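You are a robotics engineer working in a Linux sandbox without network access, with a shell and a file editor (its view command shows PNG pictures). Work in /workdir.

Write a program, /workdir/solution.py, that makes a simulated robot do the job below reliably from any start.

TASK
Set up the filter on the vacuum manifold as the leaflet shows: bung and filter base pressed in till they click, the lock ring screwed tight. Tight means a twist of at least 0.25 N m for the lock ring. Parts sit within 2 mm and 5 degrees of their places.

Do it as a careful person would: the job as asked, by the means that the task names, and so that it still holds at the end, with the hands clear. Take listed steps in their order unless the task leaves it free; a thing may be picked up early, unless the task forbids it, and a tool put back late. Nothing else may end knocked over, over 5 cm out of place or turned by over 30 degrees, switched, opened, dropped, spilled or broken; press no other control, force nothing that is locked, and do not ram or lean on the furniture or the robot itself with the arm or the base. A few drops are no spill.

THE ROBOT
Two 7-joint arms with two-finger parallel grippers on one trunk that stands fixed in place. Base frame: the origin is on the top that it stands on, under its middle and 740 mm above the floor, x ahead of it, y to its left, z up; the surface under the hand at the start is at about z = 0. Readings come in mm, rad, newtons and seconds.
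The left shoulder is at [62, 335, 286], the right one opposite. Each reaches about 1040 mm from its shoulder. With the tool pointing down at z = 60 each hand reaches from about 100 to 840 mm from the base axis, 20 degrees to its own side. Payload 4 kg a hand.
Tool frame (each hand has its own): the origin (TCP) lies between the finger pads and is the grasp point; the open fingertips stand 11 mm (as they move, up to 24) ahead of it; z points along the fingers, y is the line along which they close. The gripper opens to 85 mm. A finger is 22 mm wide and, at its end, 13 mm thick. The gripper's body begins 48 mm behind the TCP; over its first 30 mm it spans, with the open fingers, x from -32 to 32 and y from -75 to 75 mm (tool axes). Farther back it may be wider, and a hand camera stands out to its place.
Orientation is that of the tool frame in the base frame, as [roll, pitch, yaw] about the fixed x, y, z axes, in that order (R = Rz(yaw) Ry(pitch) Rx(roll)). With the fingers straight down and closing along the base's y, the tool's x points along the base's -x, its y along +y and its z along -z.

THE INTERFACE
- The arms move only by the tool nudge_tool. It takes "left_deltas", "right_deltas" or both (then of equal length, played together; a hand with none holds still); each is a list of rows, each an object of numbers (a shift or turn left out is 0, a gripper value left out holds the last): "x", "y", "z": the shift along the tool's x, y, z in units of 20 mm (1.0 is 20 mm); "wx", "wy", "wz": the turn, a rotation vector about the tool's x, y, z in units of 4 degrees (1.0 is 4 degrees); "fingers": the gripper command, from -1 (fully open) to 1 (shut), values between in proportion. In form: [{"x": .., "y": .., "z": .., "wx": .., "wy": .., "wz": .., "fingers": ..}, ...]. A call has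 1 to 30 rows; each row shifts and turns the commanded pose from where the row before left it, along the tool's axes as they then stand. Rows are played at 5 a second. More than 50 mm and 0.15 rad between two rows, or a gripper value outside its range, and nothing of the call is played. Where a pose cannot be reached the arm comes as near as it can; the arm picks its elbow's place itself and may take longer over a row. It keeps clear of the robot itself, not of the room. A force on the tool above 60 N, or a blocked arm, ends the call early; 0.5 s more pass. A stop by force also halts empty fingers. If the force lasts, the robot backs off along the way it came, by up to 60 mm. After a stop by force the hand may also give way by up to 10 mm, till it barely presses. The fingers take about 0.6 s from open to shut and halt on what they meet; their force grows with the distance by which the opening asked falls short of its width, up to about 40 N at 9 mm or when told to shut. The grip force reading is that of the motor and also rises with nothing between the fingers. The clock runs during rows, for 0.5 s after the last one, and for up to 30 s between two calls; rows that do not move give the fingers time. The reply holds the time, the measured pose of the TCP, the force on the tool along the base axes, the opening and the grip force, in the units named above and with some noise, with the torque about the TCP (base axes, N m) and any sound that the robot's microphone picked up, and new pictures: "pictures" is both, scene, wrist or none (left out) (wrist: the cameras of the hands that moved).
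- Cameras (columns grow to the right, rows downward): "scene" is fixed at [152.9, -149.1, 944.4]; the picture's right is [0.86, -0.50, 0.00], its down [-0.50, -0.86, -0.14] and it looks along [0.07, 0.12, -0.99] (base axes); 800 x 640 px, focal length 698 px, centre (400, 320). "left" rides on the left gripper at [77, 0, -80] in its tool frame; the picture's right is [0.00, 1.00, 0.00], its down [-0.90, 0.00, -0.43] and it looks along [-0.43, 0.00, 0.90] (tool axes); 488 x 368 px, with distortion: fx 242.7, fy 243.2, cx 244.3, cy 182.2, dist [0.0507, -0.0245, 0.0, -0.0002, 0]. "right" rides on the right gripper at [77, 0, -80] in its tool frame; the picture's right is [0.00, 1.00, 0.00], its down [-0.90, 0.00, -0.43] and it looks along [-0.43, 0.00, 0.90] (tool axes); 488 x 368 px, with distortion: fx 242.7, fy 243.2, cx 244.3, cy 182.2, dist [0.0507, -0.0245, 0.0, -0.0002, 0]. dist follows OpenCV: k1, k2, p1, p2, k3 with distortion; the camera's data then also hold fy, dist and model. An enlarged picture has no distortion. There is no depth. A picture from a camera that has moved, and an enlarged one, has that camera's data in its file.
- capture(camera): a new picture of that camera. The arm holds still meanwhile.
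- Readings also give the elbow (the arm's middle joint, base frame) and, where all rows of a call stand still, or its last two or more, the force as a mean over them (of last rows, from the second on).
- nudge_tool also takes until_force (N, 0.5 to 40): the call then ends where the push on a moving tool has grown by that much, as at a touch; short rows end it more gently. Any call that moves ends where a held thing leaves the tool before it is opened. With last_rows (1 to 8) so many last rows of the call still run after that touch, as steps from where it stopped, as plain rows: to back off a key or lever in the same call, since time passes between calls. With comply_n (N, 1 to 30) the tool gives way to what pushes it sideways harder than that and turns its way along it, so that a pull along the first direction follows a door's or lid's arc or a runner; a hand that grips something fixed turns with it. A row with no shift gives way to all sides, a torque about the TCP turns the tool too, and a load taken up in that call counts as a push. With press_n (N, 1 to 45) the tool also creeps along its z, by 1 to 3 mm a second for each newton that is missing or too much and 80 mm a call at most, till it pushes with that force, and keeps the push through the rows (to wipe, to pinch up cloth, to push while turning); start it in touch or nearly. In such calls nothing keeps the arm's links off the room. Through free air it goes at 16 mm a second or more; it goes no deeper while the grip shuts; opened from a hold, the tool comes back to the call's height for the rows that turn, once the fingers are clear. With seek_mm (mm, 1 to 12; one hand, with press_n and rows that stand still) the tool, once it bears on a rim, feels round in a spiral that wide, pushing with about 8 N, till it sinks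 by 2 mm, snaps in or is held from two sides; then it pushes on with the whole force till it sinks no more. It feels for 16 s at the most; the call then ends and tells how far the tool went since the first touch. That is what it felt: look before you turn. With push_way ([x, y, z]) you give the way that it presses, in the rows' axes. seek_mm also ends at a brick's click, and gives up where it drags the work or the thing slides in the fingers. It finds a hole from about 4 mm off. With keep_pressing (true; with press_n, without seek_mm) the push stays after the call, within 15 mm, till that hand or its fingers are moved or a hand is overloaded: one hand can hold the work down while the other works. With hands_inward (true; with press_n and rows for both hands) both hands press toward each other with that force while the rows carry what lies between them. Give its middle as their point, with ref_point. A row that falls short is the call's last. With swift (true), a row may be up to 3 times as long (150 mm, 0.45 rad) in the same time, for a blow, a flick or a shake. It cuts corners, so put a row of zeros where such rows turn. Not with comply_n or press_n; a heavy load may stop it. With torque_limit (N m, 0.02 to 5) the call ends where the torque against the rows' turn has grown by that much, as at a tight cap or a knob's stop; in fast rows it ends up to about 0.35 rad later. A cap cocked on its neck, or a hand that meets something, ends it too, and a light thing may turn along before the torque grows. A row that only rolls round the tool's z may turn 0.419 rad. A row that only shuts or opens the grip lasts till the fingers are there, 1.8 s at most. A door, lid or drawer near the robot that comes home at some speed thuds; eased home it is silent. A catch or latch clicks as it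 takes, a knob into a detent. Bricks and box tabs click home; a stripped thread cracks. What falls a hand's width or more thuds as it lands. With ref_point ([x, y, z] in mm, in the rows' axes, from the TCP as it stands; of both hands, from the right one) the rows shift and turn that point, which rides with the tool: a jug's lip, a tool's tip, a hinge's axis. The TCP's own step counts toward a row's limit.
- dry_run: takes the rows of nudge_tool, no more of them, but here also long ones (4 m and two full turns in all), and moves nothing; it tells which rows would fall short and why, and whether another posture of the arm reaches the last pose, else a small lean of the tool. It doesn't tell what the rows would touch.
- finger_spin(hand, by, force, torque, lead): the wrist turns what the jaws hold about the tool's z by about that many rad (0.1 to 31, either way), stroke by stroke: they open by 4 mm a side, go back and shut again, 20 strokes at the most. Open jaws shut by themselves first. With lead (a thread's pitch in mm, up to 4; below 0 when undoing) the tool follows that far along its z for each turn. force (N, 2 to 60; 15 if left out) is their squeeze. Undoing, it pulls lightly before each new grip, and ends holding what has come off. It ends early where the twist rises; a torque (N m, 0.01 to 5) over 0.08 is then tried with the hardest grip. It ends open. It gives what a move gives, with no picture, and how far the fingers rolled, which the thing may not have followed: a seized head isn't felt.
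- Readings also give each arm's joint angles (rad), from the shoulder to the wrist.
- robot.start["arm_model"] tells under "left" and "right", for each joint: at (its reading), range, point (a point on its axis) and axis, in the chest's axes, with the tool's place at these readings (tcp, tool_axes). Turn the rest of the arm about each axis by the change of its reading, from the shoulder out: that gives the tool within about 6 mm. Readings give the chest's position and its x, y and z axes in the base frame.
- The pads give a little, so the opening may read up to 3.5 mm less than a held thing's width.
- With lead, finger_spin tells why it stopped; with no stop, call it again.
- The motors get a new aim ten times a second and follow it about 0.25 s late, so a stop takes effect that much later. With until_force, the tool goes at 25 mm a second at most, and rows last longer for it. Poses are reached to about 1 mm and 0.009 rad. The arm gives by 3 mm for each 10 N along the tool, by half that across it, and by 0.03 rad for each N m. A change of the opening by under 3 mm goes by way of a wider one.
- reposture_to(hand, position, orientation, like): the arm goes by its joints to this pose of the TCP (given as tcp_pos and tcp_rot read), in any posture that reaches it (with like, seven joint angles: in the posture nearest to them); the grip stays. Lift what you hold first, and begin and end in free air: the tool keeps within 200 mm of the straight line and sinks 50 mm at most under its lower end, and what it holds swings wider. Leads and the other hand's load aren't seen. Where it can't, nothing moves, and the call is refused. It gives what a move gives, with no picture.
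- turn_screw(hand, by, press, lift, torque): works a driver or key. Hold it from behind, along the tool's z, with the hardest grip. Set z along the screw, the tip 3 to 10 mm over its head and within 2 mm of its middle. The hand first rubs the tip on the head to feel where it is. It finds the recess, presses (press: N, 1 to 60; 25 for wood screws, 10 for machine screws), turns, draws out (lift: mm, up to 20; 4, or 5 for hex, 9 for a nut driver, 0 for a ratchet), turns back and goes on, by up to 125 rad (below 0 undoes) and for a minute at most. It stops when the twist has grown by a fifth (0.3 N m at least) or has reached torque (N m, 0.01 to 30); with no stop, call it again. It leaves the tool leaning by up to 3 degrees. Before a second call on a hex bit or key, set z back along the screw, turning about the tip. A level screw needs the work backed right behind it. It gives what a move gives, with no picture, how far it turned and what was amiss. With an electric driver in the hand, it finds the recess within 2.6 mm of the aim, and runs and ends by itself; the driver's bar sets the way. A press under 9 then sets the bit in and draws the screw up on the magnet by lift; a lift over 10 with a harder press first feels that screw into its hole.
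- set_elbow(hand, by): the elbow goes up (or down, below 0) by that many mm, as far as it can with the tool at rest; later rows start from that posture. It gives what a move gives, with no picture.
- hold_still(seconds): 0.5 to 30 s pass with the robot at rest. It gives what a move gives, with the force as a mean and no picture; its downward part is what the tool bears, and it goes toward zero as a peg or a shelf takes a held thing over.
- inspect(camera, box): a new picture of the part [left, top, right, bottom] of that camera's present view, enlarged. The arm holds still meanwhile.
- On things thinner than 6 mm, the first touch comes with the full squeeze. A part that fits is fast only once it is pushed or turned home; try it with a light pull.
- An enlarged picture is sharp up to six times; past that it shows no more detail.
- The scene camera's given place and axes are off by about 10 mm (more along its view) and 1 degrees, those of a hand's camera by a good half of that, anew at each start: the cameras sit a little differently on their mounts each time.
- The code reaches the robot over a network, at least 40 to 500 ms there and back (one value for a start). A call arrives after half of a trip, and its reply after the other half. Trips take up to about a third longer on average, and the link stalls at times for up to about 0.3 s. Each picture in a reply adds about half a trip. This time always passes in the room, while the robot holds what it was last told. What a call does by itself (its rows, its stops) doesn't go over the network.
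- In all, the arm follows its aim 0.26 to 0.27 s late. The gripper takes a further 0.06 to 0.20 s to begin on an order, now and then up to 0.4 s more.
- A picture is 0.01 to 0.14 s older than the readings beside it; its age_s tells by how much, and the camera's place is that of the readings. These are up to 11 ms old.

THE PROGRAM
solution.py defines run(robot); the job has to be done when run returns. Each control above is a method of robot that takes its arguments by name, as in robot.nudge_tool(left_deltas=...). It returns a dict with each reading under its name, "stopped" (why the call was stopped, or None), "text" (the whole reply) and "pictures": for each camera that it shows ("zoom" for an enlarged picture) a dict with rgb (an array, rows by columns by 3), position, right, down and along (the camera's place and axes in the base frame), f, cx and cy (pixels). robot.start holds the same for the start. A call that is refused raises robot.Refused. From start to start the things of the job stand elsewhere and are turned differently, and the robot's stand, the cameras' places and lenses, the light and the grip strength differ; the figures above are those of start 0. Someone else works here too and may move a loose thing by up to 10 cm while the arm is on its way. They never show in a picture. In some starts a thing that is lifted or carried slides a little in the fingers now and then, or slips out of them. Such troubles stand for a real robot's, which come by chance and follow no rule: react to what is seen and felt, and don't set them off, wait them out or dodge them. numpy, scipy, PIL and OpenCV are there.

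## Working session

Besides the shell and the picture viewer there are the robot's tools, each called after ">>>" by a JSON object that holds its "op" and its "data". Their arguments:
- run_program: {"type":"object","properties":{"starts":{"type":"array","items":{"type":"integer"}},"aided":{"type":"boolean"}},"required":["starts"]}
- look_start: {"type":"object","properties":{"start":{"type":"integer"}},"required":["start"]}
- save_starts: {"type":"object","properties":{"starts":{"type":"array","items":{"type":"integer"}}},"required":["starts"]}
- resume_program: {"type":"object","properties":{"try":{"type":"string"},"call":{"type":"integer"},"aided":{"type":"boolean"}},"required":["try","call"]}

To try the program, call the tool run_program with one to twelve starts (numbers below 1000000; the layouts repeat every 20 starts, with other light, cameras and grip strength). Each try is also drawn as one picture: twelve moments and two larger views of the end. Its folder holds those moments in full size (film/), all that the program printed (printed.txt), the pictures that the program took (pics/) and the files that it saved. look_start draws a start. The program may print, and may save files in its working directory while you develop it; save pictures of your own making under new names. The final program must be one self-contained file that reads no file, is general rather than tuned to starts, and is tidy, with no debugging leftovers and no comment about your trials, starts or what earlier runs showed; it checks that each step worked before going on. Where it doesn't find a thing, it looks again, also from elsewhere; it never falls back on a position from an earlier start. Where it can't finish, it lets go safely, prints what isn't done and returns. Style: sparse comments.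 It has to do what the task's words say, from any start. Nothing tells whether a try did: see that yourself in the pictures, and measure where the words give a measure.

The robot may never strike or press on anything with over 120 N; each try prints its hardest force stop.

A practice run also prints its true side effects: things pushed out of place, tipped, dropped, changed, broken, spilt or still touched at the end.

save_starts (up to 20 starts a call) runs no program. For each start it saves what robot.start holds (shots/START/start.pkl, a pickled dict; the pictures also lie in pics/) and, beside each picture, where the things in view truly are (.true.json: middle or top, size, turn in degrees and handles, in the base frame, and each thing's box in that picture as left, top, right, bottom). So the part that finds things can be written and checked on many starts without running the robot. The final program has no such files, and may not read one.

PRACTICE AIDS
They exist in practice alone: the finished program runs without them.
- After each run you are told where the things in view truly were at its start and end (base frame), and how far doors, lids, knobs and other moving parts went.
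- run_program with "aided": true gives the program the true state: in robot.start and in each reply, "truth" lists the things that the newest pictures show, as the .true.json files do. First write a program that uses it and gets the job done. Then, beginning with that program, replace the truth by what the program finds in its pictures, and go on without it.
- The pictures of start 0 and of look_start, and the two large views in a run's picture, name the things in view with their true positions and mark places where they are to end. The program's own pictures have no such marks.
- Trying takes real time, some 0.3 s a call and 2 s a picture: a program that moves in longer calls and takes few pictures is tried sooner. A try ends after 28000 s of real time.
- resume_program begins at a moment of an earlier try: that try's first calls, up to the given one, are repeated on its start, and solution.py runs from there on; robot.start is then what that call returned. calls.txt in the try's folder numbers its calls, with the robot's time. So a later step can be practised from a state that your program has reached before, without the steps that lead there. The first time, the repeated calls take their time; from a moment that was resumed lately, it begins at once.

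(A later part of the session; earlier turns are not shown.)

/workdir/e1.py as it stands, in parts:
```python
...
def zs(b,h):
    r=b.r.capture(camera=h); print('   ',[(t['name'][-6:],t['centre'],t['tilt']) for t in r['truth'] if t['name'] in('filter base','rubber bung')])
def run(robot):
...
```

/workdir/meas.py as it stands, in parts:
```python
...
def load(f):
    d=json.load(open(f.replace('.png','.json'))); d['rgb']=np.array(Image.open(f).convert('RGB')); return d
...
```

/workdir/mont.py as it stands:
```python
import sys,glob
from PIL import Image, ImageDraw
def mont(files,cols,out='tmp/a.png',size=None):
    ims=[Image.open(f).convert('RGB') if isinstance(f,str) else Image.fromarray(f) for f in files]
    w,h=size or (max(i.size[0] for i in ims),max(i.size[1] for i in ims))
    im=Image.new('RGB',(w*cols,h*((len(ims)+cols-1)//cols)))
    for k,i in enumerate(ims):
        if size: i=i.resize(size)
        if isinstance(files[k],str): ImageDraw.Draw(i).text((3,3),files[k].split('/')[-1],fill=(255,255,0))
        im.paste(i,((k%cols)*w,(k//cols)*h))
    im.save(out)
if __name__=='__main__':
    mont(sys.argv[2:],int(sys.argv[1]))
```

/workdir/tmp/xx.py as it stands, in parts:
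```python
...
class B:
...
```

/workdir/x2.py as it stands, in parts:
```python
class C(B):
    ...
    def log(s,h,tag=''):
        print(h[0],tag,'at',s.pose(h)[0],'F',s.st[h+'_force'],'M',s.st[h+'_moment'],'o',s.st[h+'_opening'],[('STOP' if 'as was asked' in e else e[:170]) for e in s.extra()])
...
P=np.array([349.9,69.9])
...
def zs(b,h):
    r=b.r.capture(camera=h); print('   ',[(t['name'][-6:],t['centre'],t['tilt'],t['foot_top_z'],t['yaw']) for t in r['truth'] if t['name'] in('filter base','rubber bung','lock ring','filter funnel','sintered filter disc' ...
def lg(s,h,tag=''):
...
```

View /workdir/tmp/a.png

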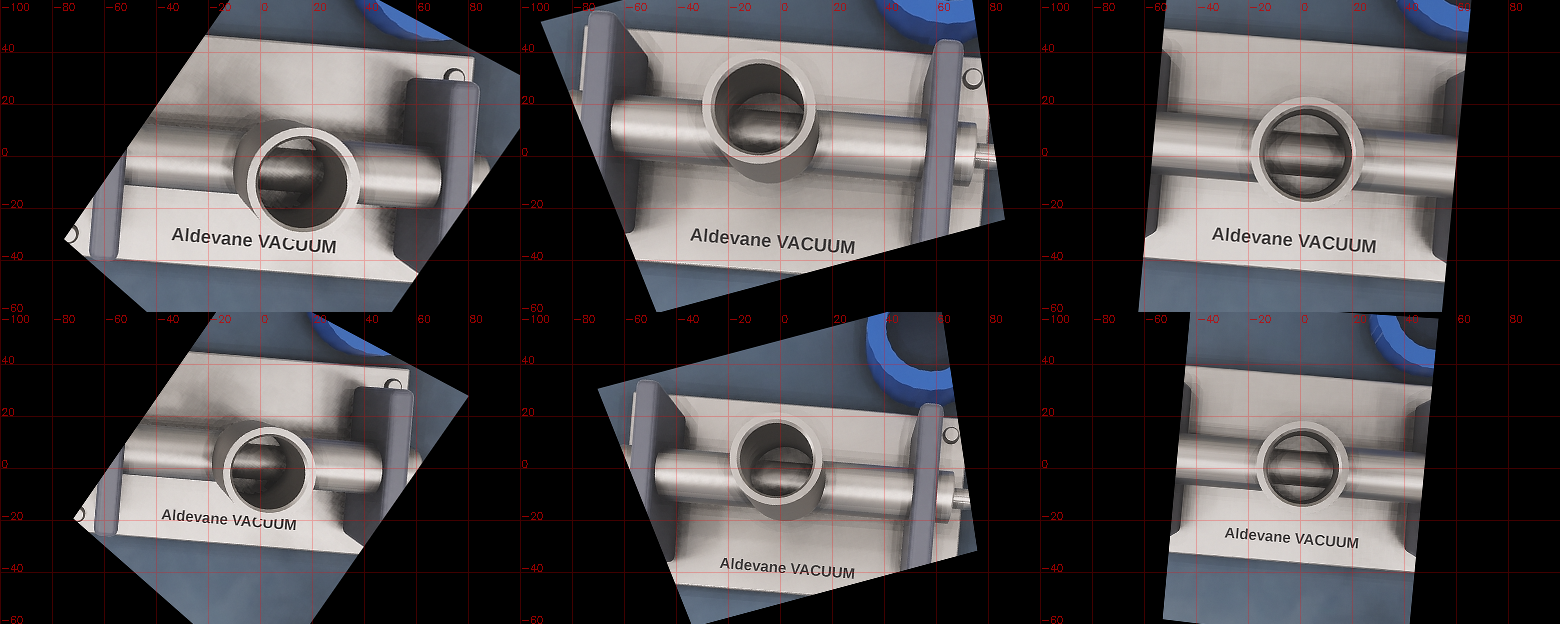

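```bash
cd /workdir; cat > t6.py <<'EOF'
import pickle,json,glob,numpy as np,cv2
np.set_printoptions(precision=2,suppress=True,linewidth=200)
def pr(d,X):
    v=(np.array(X)-d['position'])@np.column_stack([d['right'],d['down'],d['along']]); return (v[...,:2]/v[...,2:]*d['f']+[d['cx'],d['cy']]).astype(int)
for i in range(20):
    st=pickle.load(open(f'shots/{i}/start.pkl','rb')); T=json.load(open(glob.glob(f'shots/{i}/pics/*scene.true.json')[0]))['things']
    out=[]
    for cam in ('scene','left','right'):
        d=st['pictures'][cam]; c=np.log(d['rgb'].astype('f4')+8); f=np.dstack([c[...,0]-c[...,1],c[...,1]-c[...,2],c.mean(2)])
        b=-(f[...,0]+f[...,1]); m=(b>.2)&(b<.8)&(f[...,2]>4); w=f[...,2]>np.percentile(f[...,2],85)
        out.append(f'mat {np.median(f[m],0)} wh {np.median(f[w],0)[:2]}')
        if cam=='scene':
            o=[]
            for t in T:
                if t['name'] in('lock ring','rubber bung','sintered filter disc'):
                    l,tp,r,bt=t['box']; g=f[tp:bt,l:r].reshape(-1,3)
                    if not len(g): continue
                    k={'l':-(g[:,0]+g[:,1]),'r':g[:,0],'s':g[:,1]}[t['name'][0]]; o.append((t['name'][0],np.median(g[k>=np.percentile(k,60)],0)[:2]))
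    print(i,out[0],out[1][:22],' '.join(f'{a}{b}' for a,b in sorted(o,key=lambda x:x[0])))
EOF
python3 t6.py; python3 - <<'EOF'
import sys; sys.path.insert(0,'/workdir')
import glob; from mont import mont
mont([glob.glob(f'/workdir/shots/{i}/pics/*scene.png')[0] for i in (1,5,9,10,6,17)],3,'/workdir/tmp/a.png',(520,416))
EOF
```

```text
0 mat [-0.14 -0.15  5.02] wh [0.04 0.  ] mat [-0.17 -0.16  4.94 l[-0.42 -0.36] r[0.67 0.2 ] s[0.19 0.63]
1 mat [-0.16 -0.13  4.86] wh [0.   0.01] mat [-0.15 -0.14  4.82 l[-0.39 -0.4 ] r[0.72 0.23] s[0.24 0.67]
2 mat [-0.17 -0.15  5.01] wh [-0.01 -0.01] mat [-0.17 -0.16  4.88 l[-0.43 -0.39] r[0.64 0.2 ] s[0.18 0.62]
3 mat [-0.14 -0.13  5.  ] wh [0.01 0.01] mat [-0.15 -0.14  4.75 l[-0.4  -0.38] r[0.7  0.23] s[0.22 0.66]
4 mat [-0.15 -0.15  4.8 ] wh [0.01 0.  ] mat [-0.13 -0.15  4.82 l[-0.45 -0.49] r[0.74 0.22] s[0.25 0.67]
5 mat [-0.18 -0.2   4.86] wh [-0.   -0.03] mat [-0.14 -0.15  4.94 l[-0.5 -0.5] r[0.7  0.16] s[0.22 0.61]
6 mat [-0.19 -0.16  4.75] wh [-0.02 -0.01] mat [-0.13 -0.11  4.62 l[-0.51 -0.51] r[0.69 0.2 ] s[0.21 0.64]
7 mat [-0.16 -0.12  4.98] wh [0.   0.02] mat [-0.14 -0.12  4.82 l[-0.5  -0.42] r[0.65 0.25] s[0.19 0.67]
8 mat [-0.17 -0.18  5.  ] wh [-0.02 -0.02] mat [-0.21 -0.18  4.99 l[-0.47 -0.38] r[0.6  0.18] s[0.15 0.58]
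9 mat [-0.15 -0.13  4.99] wh [0.   0.01] mat [-0.14 -0.14  4.83 l[-0.5  -0.57] r[0.73 0.25] s[0.26 0.66]
10 mat [-0.16 -0.16  4.93] wh [0.01 0.  ] mat [-0.16 -0.15  4.76 l[-0.5  -0.59] r[0.71 0.21] s[0.24 0.64]
11 mat [-0.13 -0.16  4.97] wh [ 0.01 -0.02] mat [-0.16 -0.17  4.84 l[-0.41 -0.41] r[0.71 0.19] s[0.24 0.63]
12 mat [-0.2  -0.16  4.93] wh [-0.02 -0.02] mat [-0.22 -0.16  4.99 l[-0.52 -0.44] r[0.66 0.18] s[0.18 0.62]
13 mat [-0.17 -0.2   4.97] wh [-0.01 -0.04] mat [-0.19 -0.2   4.8  l[-0.49 -0.49] r[0.68 0.15] s[0.21 0.58]
14 mat [-0.15 -0.12  4.93] wh [0.   0.01] mat [-0.16 -0.15  5.03 l[-0.49 -0.41] r[0.68 0.24] s[0.22 0.66]
15 mat [-0.14 -0.12  4.97] wh [0.02 0.01] mat [-0.18 -0.15  4.89 l[-0.37 -0.35] r[0.7  0.23] s[0.22 0.65]
16 mat [-0.15 -0.12  5.04] wh [0.   0.01] mat [-0.13 -0.14  4.83 l[-0.51 -0.44] r[0.67 0.24] s[0.21 0.66]
17 mat [-0.13 -0.14  4.67] wh [0.02 0.01] mat [-0.14 -0.15  4.67 l[-0.38 -0.42] r[0.74 0.22] s[0.27 0.68]
18 mat [-0.17 -0.13  4.79] wh [0.   0.02] mat [-0.19 -0.17  4.84 l[-0.5  -0.44] r[0.71 0.23] s[0.23 0.67]
19 mat [-0.21 -0.09  4.96] wh [-0.06  0.04] mat [-0.14 -0.08  4.66 l[-0.46 -0.36] r[0.62 0.27] s[0.16 0.7 ]
```

View /workdir/tmp/a.png

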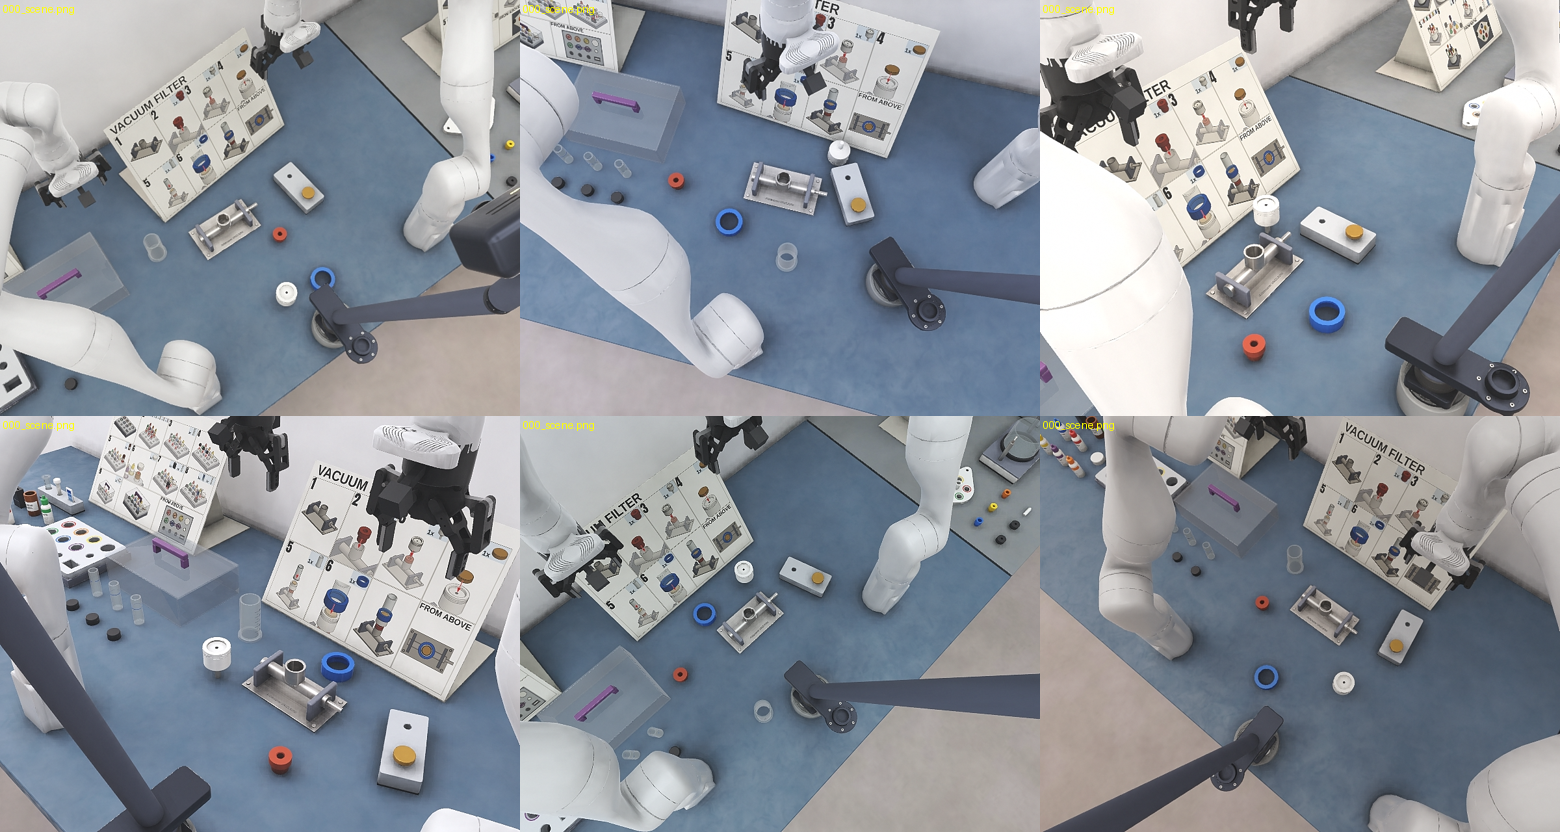

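```bash
mkdir -p /workdir/src; cd /workdir; cat > src/a_base.py <<'EOF'
"""Sets up the vacuum filter: bung, base, disc, funnel and lock ring, in the leaflet's order.

Lengths are in mm, forces in N, headings and tilts in degrees. Poses are 4 x 4 matrices.
"""
import itertools

import cv2
import numpy as np
from scipy.optimize import least_squares
from scipy.spatial.transform import Rotation

UP = np.array([0.0, 0.0, 1.0])


class Failed(Exception):
    """A step could not be done."""


def unit(v):
    return v / np.maximum(np.linalg.norm(v, axis=-1, keepdims=True), 1e-9)


def ramp(x, low, high):
    return np.clip((x - low) / (high - low), 0, 1)


def turn(vector):
    return cv2.Rodrigues(np.asarray(vector, float))[0]


def turn_of(matrix):
    return Rotation.from_matrix(matrix).as_rotvec()


def pose(place, axes=np.eye(3)):
    T = np.eye(4)
    T[:3, :3], T[:3, 3] = axes, place
    return T


def leaning(heading, tilt=0):
    """Axes whose z leans by tilt from the vertical toward the heading."""
    return turn(UP * np.radians(heading)) @ turn([0, np.radians(tilt), 0])


def tool_axes(heading, tilt=0):
    """Fingers down, raised by tilt toward the heading; the camera is on the heading's side."""
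    return leaning(heading, -tilt) @ np.diag([1.0, -1.0, -1.0])


def shifted(T, by):
    return pose(T[:3, 3] + by, T[:3, :3])


def at_height(T, z):
    return shifted(T, UP * (z - T[2, 3]))


def carried(T, points):
    return points @ T[:3, :3].T + T[:3, 3]


def tilt_of(T):
    return np.degrees(np.arccos(np.clip(T[2, 2], -1, 1)))


def heading_of(vector):
    return np.degrees(np.arctan2(vector[1], vector[0]))


def between(A, B, share):
    swing = turn(share * turn_of(B[:3, :3] @ A[:3, :3].T))
    return pose(A[:3, 3] + share * (B[:3, 3] - A[:3, 3]), swing @ A[:3, :3])


def steps(start, stops, stride=30.0, swing=7.0):
    """The poses on straight ways from start through the stops."""
    way = []
    for stop in stops:
        angle = np.degrees(np.linalg.norm(turn_of(stop[:3, :3] @ start[:3, :3].T)))
        count = int(np.ceil(max(np.linalg.norm(stop[:3, 3] - start[:3, 3]) / stride, angle / swing, 1e-3)))
        way += [between(start, stop, k / count) for k in range(1, count + 1)]
        start = stop
    return way


def grid(low, high, step):
    axes = [np.arange(a, b + 1e-6, step) for a, b in zip(low, high)]
    return np.stack(np.meshgrid(*axes, indexing="ij"), -1).reshape(-1, len(axes))
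EOF
cat > src/b_vision.py <<'EOF'


# ---------------------------------------------------------------- the things

def frame(x0, x1, y0, y1, z0, z1=None):
    z1 = z0 if z1 is None else z1
    corners = np.array([[x0, y0, z0], [x1, y0, z1], [x1, y1, z1], [x0, y1, z0]], float)
    return list(zip(corners, np.roll(corners, -1, 0)))


class Shape:
    """A thing's look: a profile (radius, height) turned about z, straight edges and a paint."""

    def __init__(self, paint, profile=(), edges=(), painted=(), tilts=(0,), spacing=3.0):
        self.paint, self.edges, self.tilts, self.spacing = paint, edges, tilts, spacing
        self.profile = np.array(profile, float).reshape(-1, 2)
        self.painted = np.array(painted, float).reshape(-1, 3)
        self.radius, self.height = self.profile.max(0, initial=0)
        self.middle = UP * self.height / 2
        self.solid = np.zeros((1000, 400), np.uint8)
        if len(profile) and paint != "glass":
            cv2.fillPoly(self.solid, [np.rint(self.profile * 10).astype(np.int32) + [0, 20]], 1)
            self.solid = cv2.erode(self.solid, np.ones((5, 5), np.uint8))

    def resting(self, spot, heading, tilt, floor=0.0):
        """The pose in which it rests on the floor with its middle over the spot."""
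        axes = leaning(heading, tilt)
        drop = self.profile @ [abs(axes[2, 0]), -axes[2, 2]]
        return pose([*(spot - (axes @ self.middle)[:2]), floor + drop.max(initial=0)], axes)

    def centre(self, T):
        return carried(T, self.middle)

    def in_sight(self, points, eye):
        way = points[:, None] + unit(eye - points)[:, None] * (np.arange(1, 45) ** 1.5 / 3)[:, None]
        column = np.minimum(np.hypot(way[..., 0], way[..., 1]) * 10, 399).astype(int)
        row = np.clip(way[..., 2] * 10 + 20, 0, 999).astype(int)
        return ~self.solid[row, column].any(1)

    def outline(self, T, eye):
        """Points on the edges that the eye sees, their directions, and points on the painted faces."""
        eye = carried(np.linalg.inv(T), eye)
        points, ways, faces, lines = [], [], [self.painted], list(self.edges)
        for (r, z), (r1, z1) in zip(self.profile, np.roll(self.profile, -1, 0)):
            a = np.linspace(0, 2 * np.pi, int(2 * np.pi * r / self.spacing), endpoint=False)
            points.append(np.column_stack([r * np.cos(a), r * np.sin(a), z + 0 * a]))
            ways.append(np.column_stack([-np.sin(a), np.cos(a), 0 * a]))
            if abs(r1 - r) + abs(z1 - z) > 3 and not len(self.painted):
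                a = a[::2]
                faces.append(np.column_stack([np.cos(a), np.sin(a), 0 * a]) * (r + r1) / 2 + UP * (z + z1) / 2)
            if z1 - z > 3:
                cosine = (r + (eye[2] - z) * (r1 - r) / (z1 - z)) / np.hypot(*eye[:2])
                for side in (-1, 1) if abs(cosine) < 1 else ():
                    a = np.arctan2(eye[1], eye[0]) + side * np.arccos(cosine)
                    out = np.array([np.cos(a), np.sin(a), 0])
                    lines.append((out * r + UP * z, out * r1 + UP * z1))
        for a, b in lines:
            count = max(1, int(np.linalg.norm(b - a) / self.spacing))
            points.append(a + (b - a) * ((np.arange(count) + 0.5) / count)[:, None])
            ways.append(np.tile(unit(b - a), (count, 1)))
        points, ways, faces = np.vstack(points), np.vstack(ways), np.vstack(faces)
        seen = self.in_sight(points, eye)
        return carried(T, points[seen]), ways[seen] @ T[:3, :3].T, carried(T, faces[self.in_sight(faces, eye)])


PORT_TOP = 66.0
PORT = [(17, 45), (17, PORT_TOP), (13.9, PORT_TOP), (13.9, 45)]
SHAPES = {
    "manifold": Shape("pale", PORT, frame(-79, 79, -44, 44, 6) + frame(-59, -51, -30, 30, 54) + frame(51, 59, -30, 30, 54),
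                      grid((-36, -36, 6), (36, 36, 6), 18), spacing=5),
    "leaflet": Shape("pale", (), frame(0, 150, -210, 210, 0, 265), grid((5, -200, 9), (5, 200, 9), 20), spacing=12),
    "stand": Shape("white", (), frame(-65, 65, -30, 30, 30), grid((-60, -24, 30), (60, 24, 30), 24), spacing=5),
    "port": Shape("pale", PORT, spacing=1.5),
    "bung": Shape("red", [(13.5, 0), (13.5, 18), (17, 18), (17, 30), (5.3, 30), (5.3, 0)], tilts=(0, 180, 79), spacing=2),
    "base": Shape("white", [(5, 0), (5, 22), (23.4, 35), (23.4, 72), (16.5, 72), (16.5, 68), (2.9, 68), (2.9, 0)],
                  tilts=(0, 180, 90)),
    "disc": Shape("yellow", [(16, 0), (16, 8), (0, 8), (0, 0)], spacing=2),
    "funnel": Shape("glass", [(23.2, 0), (23.2, 3.6), (19.55, 3.6), (19.55, 85), (16.55, 85), (16.55, 0)],
                    tilts=(0, 180, 92.6)),
    "ring": Shape("blue", [(28.7, 0), (28.7, 21), (20.15, 21), (20.15, 15), (24, 15), (24, 0)], tilts=(0, 180, 90)),
}


# ---------------------------------------------------------------- seeing

RESTING = (50, 50, 0.01, 1e-4, 1e-4, 1)
LOOSE = (5, 5, 5, 0.1, 0.1, 0.1)


class View:
    """An undistorted picture, in which shapes are searched for and fitted."""

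    def __init__(self, picture, correction=np.eye(4)):
        axes = np.column_stack([picture["right"], picture["down"], picture["along"]])
        camera = correction @ pose(picture["position"], axes)
        self.eye, self.axes = camera[:3, 3], camera[:3, :3]
        self.f, self.principal = picture["f"], np.array([picture["cx"], picture["cy"]]) - 0.5
        self.tone = np.log(cv2.GaussianBlur(np.asarray(picture["rgb"], np.float32), (0, 0), 0.8) + 8)
        self.size = np.array(self.tone.shape[1::-1])
        red, green, blue = np.moveaxis(self.tone, 2, 0)
        cool = blue - red
        mat = (cool > 0.17) & (cool < 0.55)
        mat_cool, mat_light = (np.median(cool[mat]), np.median(green[mat])) if mat.mean() > 0.03 else (0.3, 4.9)
        pale = ramp(mat_cool - cool, 0.05, 0.13) * ramp(cool, -0.45, -0.3)
        self.paints = {"red": ramp(red - green, 0.3, 0.5), "blue": ramp(cool - mat_cool, 0.25, 0.42), "pale": pale,
                       "yellow": ramp(green - blue, 0.25, 0.45) * ramp(red - green, 0.55, 0.4),
                       "white": pale * ramp(green - mat_light, 0, 0.2),
                       "glass": pale * ramp(green - mat_light, 0.55, 0.35) * ramp(green - mat_light, -0.5, -0.3)}
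        gx, gy = (cv2.Sobel(self.tone, cv2.CV_32F, d, 1 - d) / 8 for d in (1, 0))
        along, across = (gx * gx - gy * gy).sum(2), 2 * (gx * gy).sum(2)
        strength, angle = ramp(np.hypot(along, across) ** 0.5, 0.01, 0.04), np.arctan2(across, along) / 2
        self.edges = [strength * np.cos(angle - k * np.pi / 12) ** 16 for k in range(12)]

    def project(self, points):
        seen = (points - self.eye) @ self.axes
        return seen[..., :2] / np.maximum(seen[..., 2:], 1) * self.f + self.principal

    def scale(self, point):
        return self.f / max((point - self.eye) @ self.axes[:, 2], 1)

    def normals(self, points, ways):
        return unit(self.project(points + 0.1 * ways) - self.project(points))[:, ::-1] * [1, -1]

    def read(self, image, points, *layer):
        pixels = np.rint(self.project(points)).astype(int)
        inside = ((pixels >= 0) & (pixels < self.size)).all(-1)
        column, row = np.moveaxis(pixels * inside[..., None], -1, 0)
        return image[(*layer, row, column)] * inside

    def nearest_edges(self, points, ways, reach):
        """For each point the offset in pixels to the best edge across its way, and how clear that edge is."""
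        normals = self.normals(points, ways)
        offsets = np.arange(-reach - 1, reach + 1.01, 0.5)
        scan = (self.project(points)[:, None] + offsets[:, None] * normals[:, None]).astype(np.float32)
        tones = cv2.remap(self.tone, scan[..., 0], scan[..., 1], cv2.INTER_CUBIC, borderMode=cv2.BORDER_REPLICATE)
        slope = np.linalg.norm(tones[:, 2:] - tones[:, :-2], axis=2)
        before, here, after = slope[:, :-2], slope[:, 1:-1], slope[:, 2:]
        found = offsets[2:-2] + 0.25 * (before - after) / np.minimum(before - 2 * here + after, -1e-6)
        peak = (here >= before) & (here >= after) * 1.0
        best = (peak * np.sqrt(here) / (1 + (offsets[2:-2] / reach) ** 2)).argmax(1)
        rows = np.arange(len(points))
        inside = ((scan[:, [0, -1]] >= 0) & (scan[:, [0, -1]] < self.size)).all((1, 2))
        clear = (peak * ramp(here, 0.01, 0.04))[rows, best] * inside
        return np.clip(found[rows, best], -reach, reach), clear, normals

    def fit(self, shape, T, leeway=RESTING, reach=4.0):
        """Moves the shape onto the picture's edges, as far as leeway allows; gives (score, pose)."""
        stiffness, moved = np.diag(1 / np.square(leeway)), np.zeros(6)
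        for pixels in np.geomspace(max(2, reach * self.scale(shape.centre(T))), 2, 8):
            points, ways, faces = shape.outline(T, self.eye)
            offsets, clear, normals = self.nearest_edges(points, ways, pixels)
            centre = shape.centre(T)
            motions = [*np.eye(3), *(np.cross(axis, points - centre) for axis in np.eye(3))]
            J = np.column_stack([((self.project(points + 1e-3 * m) - self.project(points)) * normals).sum(1) * 1e3
                                 for m in motions])
            change = np.zeros(6)
            for _ in range(4):
                weight = clear / (1 + (3 * (offsets - J @ change) / pixels) ** 2)
                change = np.linalg.solve(J.T * weight @ J + stiffness, J.T * weight @ offsets - stiffness @ moved)
            moved += change
            T = pose(centre + change[:3], turn(change[3:])) @ shifted(T, -centre)
        points, ways, faces = shape.outline(T, self.eye)
        normals = self.normals(points, ways)
        layer = np.rint(np.arctan2(normals[:, 1], normals[:, 0]) * 12 / np.pi).astype(int) % 12
        offsets, clear, _ = self.nearest_edges(points, ways, 2)
        match = clear * ramp(abs(offsets), 2, 1) * self.read(np.array(self.edges), points, layer)
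        return match.mean() * np.sqrt(self.read(self.paints[shape.paint], faces).mean()), T

    def search(self, shape, spots, step, floors=(0.0,), tries=6):
        """The best (score, pose) of the shape resting over one of the spots."""
        width = 2 * int(0.6 * step * self.scale(np.r_[spots.mean(0), 0]) + 0.5) + 1
        edges = np.array([cv2.dilate(e, np.ones((width, width), np.uint8)) for e in self.edges])
        paint = self.paints[shape.paint]
        turns = np.arange(0, 360, 4 if shape.edges else 12)
        rests = [(heading, tilt, floor) for tilt in shape.tilts for floor in floors
                 for heading in (turns if shape.edges or tilt % 180 else [0])]
        tiles = np.floor(spots / (15 * step)) @ [1, 1000]
        found = []
        for tile in np.unique(tiles):
            here = np.pad(spots[tiles == tile], ((0, 0), (0, 1)))
            middle = here.mean(0)
            if not shape.edges and self.read(paint, here[:, None] + grid((0, 0, 0), (0, 0, 70), 10)).max() < 0.9:
                continue
            for rest in rests:
                T = shape.resting(middle[:2], *rest)
                points, ways, faces = shape.outline(T, self.eye)
                painted = self.read(paint, faces[::1 + len(faces) // 20] + (here - middle)[:, None]).mean(1)
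                shifts, painted = (here - middle)[painted > 0.4], painted[painted > 0.4]
                if len(shifts):
                    normals = self.normals(points, ways)
                    layer = np.rint(np.arctan2(normals[:, 1], normals[:, 0]) * 12 / np.pi).astype(int) % 12
                    scores = self.read(edges, points + shifts[:, None], layer).mean(1) * np.sqrt(painted)
                    found.append((scores.max(), rest[1:], shifted(T, shifts[scores.argmax()])))
        found.sort(key=lambda f: -f[0])
        fits = [self.fit(shape, T, reach=1.2 * step) for kind in {f[1] for f in found}
                for _, _, T in [f for f in found if f[1] == kind][:tries]]
        return max(fits, key=lambda f: f[0], default=(0.0, None))
EOF
cat > tv.py <<'EOF'
import pickle,json,glob,time,sys
exec(open('src/a_base.py').read()+open('src/b_vision.py').read())
from mont import mont
np.set_printoptions(precision=1,suppress=True,linewidth=200)
NM={'bung':'rubber bung','base':'filter base','disc':'sintered filter disc','funnel':'filter funnel','ring':'lock ring','stand':'filter parts stand','leaflet':'filter leaflet'}
def draw(v,rgb,items,k=1):
    im=cv2.resize(np.ascontiguousarray(rgb),None,fx=k,fy=k,interpolation=cv2.INTER_CUBIC)
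    for n,T in items:
        if T is None: continue
        for u in v.project(SHAPES[n].outline(T,v.eye)[0]): cv2.circle(im,tuple(np.rint((u+.5)*k-.5).astype(int).tolist()),1 if k>1 else 0,(255,0,255),-1)
    return im
def loadpic(f):
    d=json.load(open(f.replace('.png','.json'))); d['rgb']=cv2.imread(f)[...,::-1]; return d
EOF
cat > t7.py <<'EOF'
from tv import *
ims=[]
for i in map(int,sys.argv[1:]):
    st=pickle.load(open(f'shots/{i}/start.pkl','rb')); T={t['name']:t for t in json.load(open(glob.glob(f'shots/{i}/pics/*scene.true.json')[0]))['things']}
    v=View(st['pictures']['scene']); items=[]; out=''
    for n,sp,step in [('manifold',((180,-150),(450,250)),6),('stand',((100,-300),(520,300)),6),('leaflet',((330,-250),(600,300)),14)]+[(n,((20,-320),(540,340)),3) for n in('bung','base','disc','funnel','ring')]:
        t=time.time(); s,P=v.search(SHAPES[n],grid(*sp,step),step,floors=(0,38) if n=='disc' else (0,)); items.append((n,P))
        e=SHAPES[n].centre(P)[:2]-T[NM[n]]['centre'][:2] if P is not None and NM.get(n) in T else (P[:2,3] if P is not None else None)
        out+=f' {n} {s:.2f} {np.round(e).astype(int) if e is not None else None}{"" if P is None or tilt_of(P)<1 else " T%d"%tilt_of(P)} ({time.time()-t:.0f}s)'
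    print(i,out); ims.append(draw(v,st['pictures']['scene']['rgb'],items))
mont(ims[:4],2)
EOF
python3 t7.py 1 5 10 17
```

```text
Traceback (most recent call last):
  File "/workdir/t7.py", line 7, in <module>
    t=time.time(); s,P=v.search(SHAPES[n],grid(*sp,step),step,floors=(0,38) if n=='disc' else (0,)); items.append((n,P))
                       ~~~~~~~~^^^^^^^^^^^^^^^^^^^^^^^^^^^^^^^^^^^^^^^^^^^^^^^^^^^^^^^^^^^^^^^^^^^^
  File "<string>", line 284, in search
  File "<string>", line 240, in fit
  File "<string>", line 228, in nearest_edges
TypeError: ufunc 'bitwise_and' not supported for the input types, and the inputs could not be safely coerced to any supported types according to the casting rule ''safe''
```

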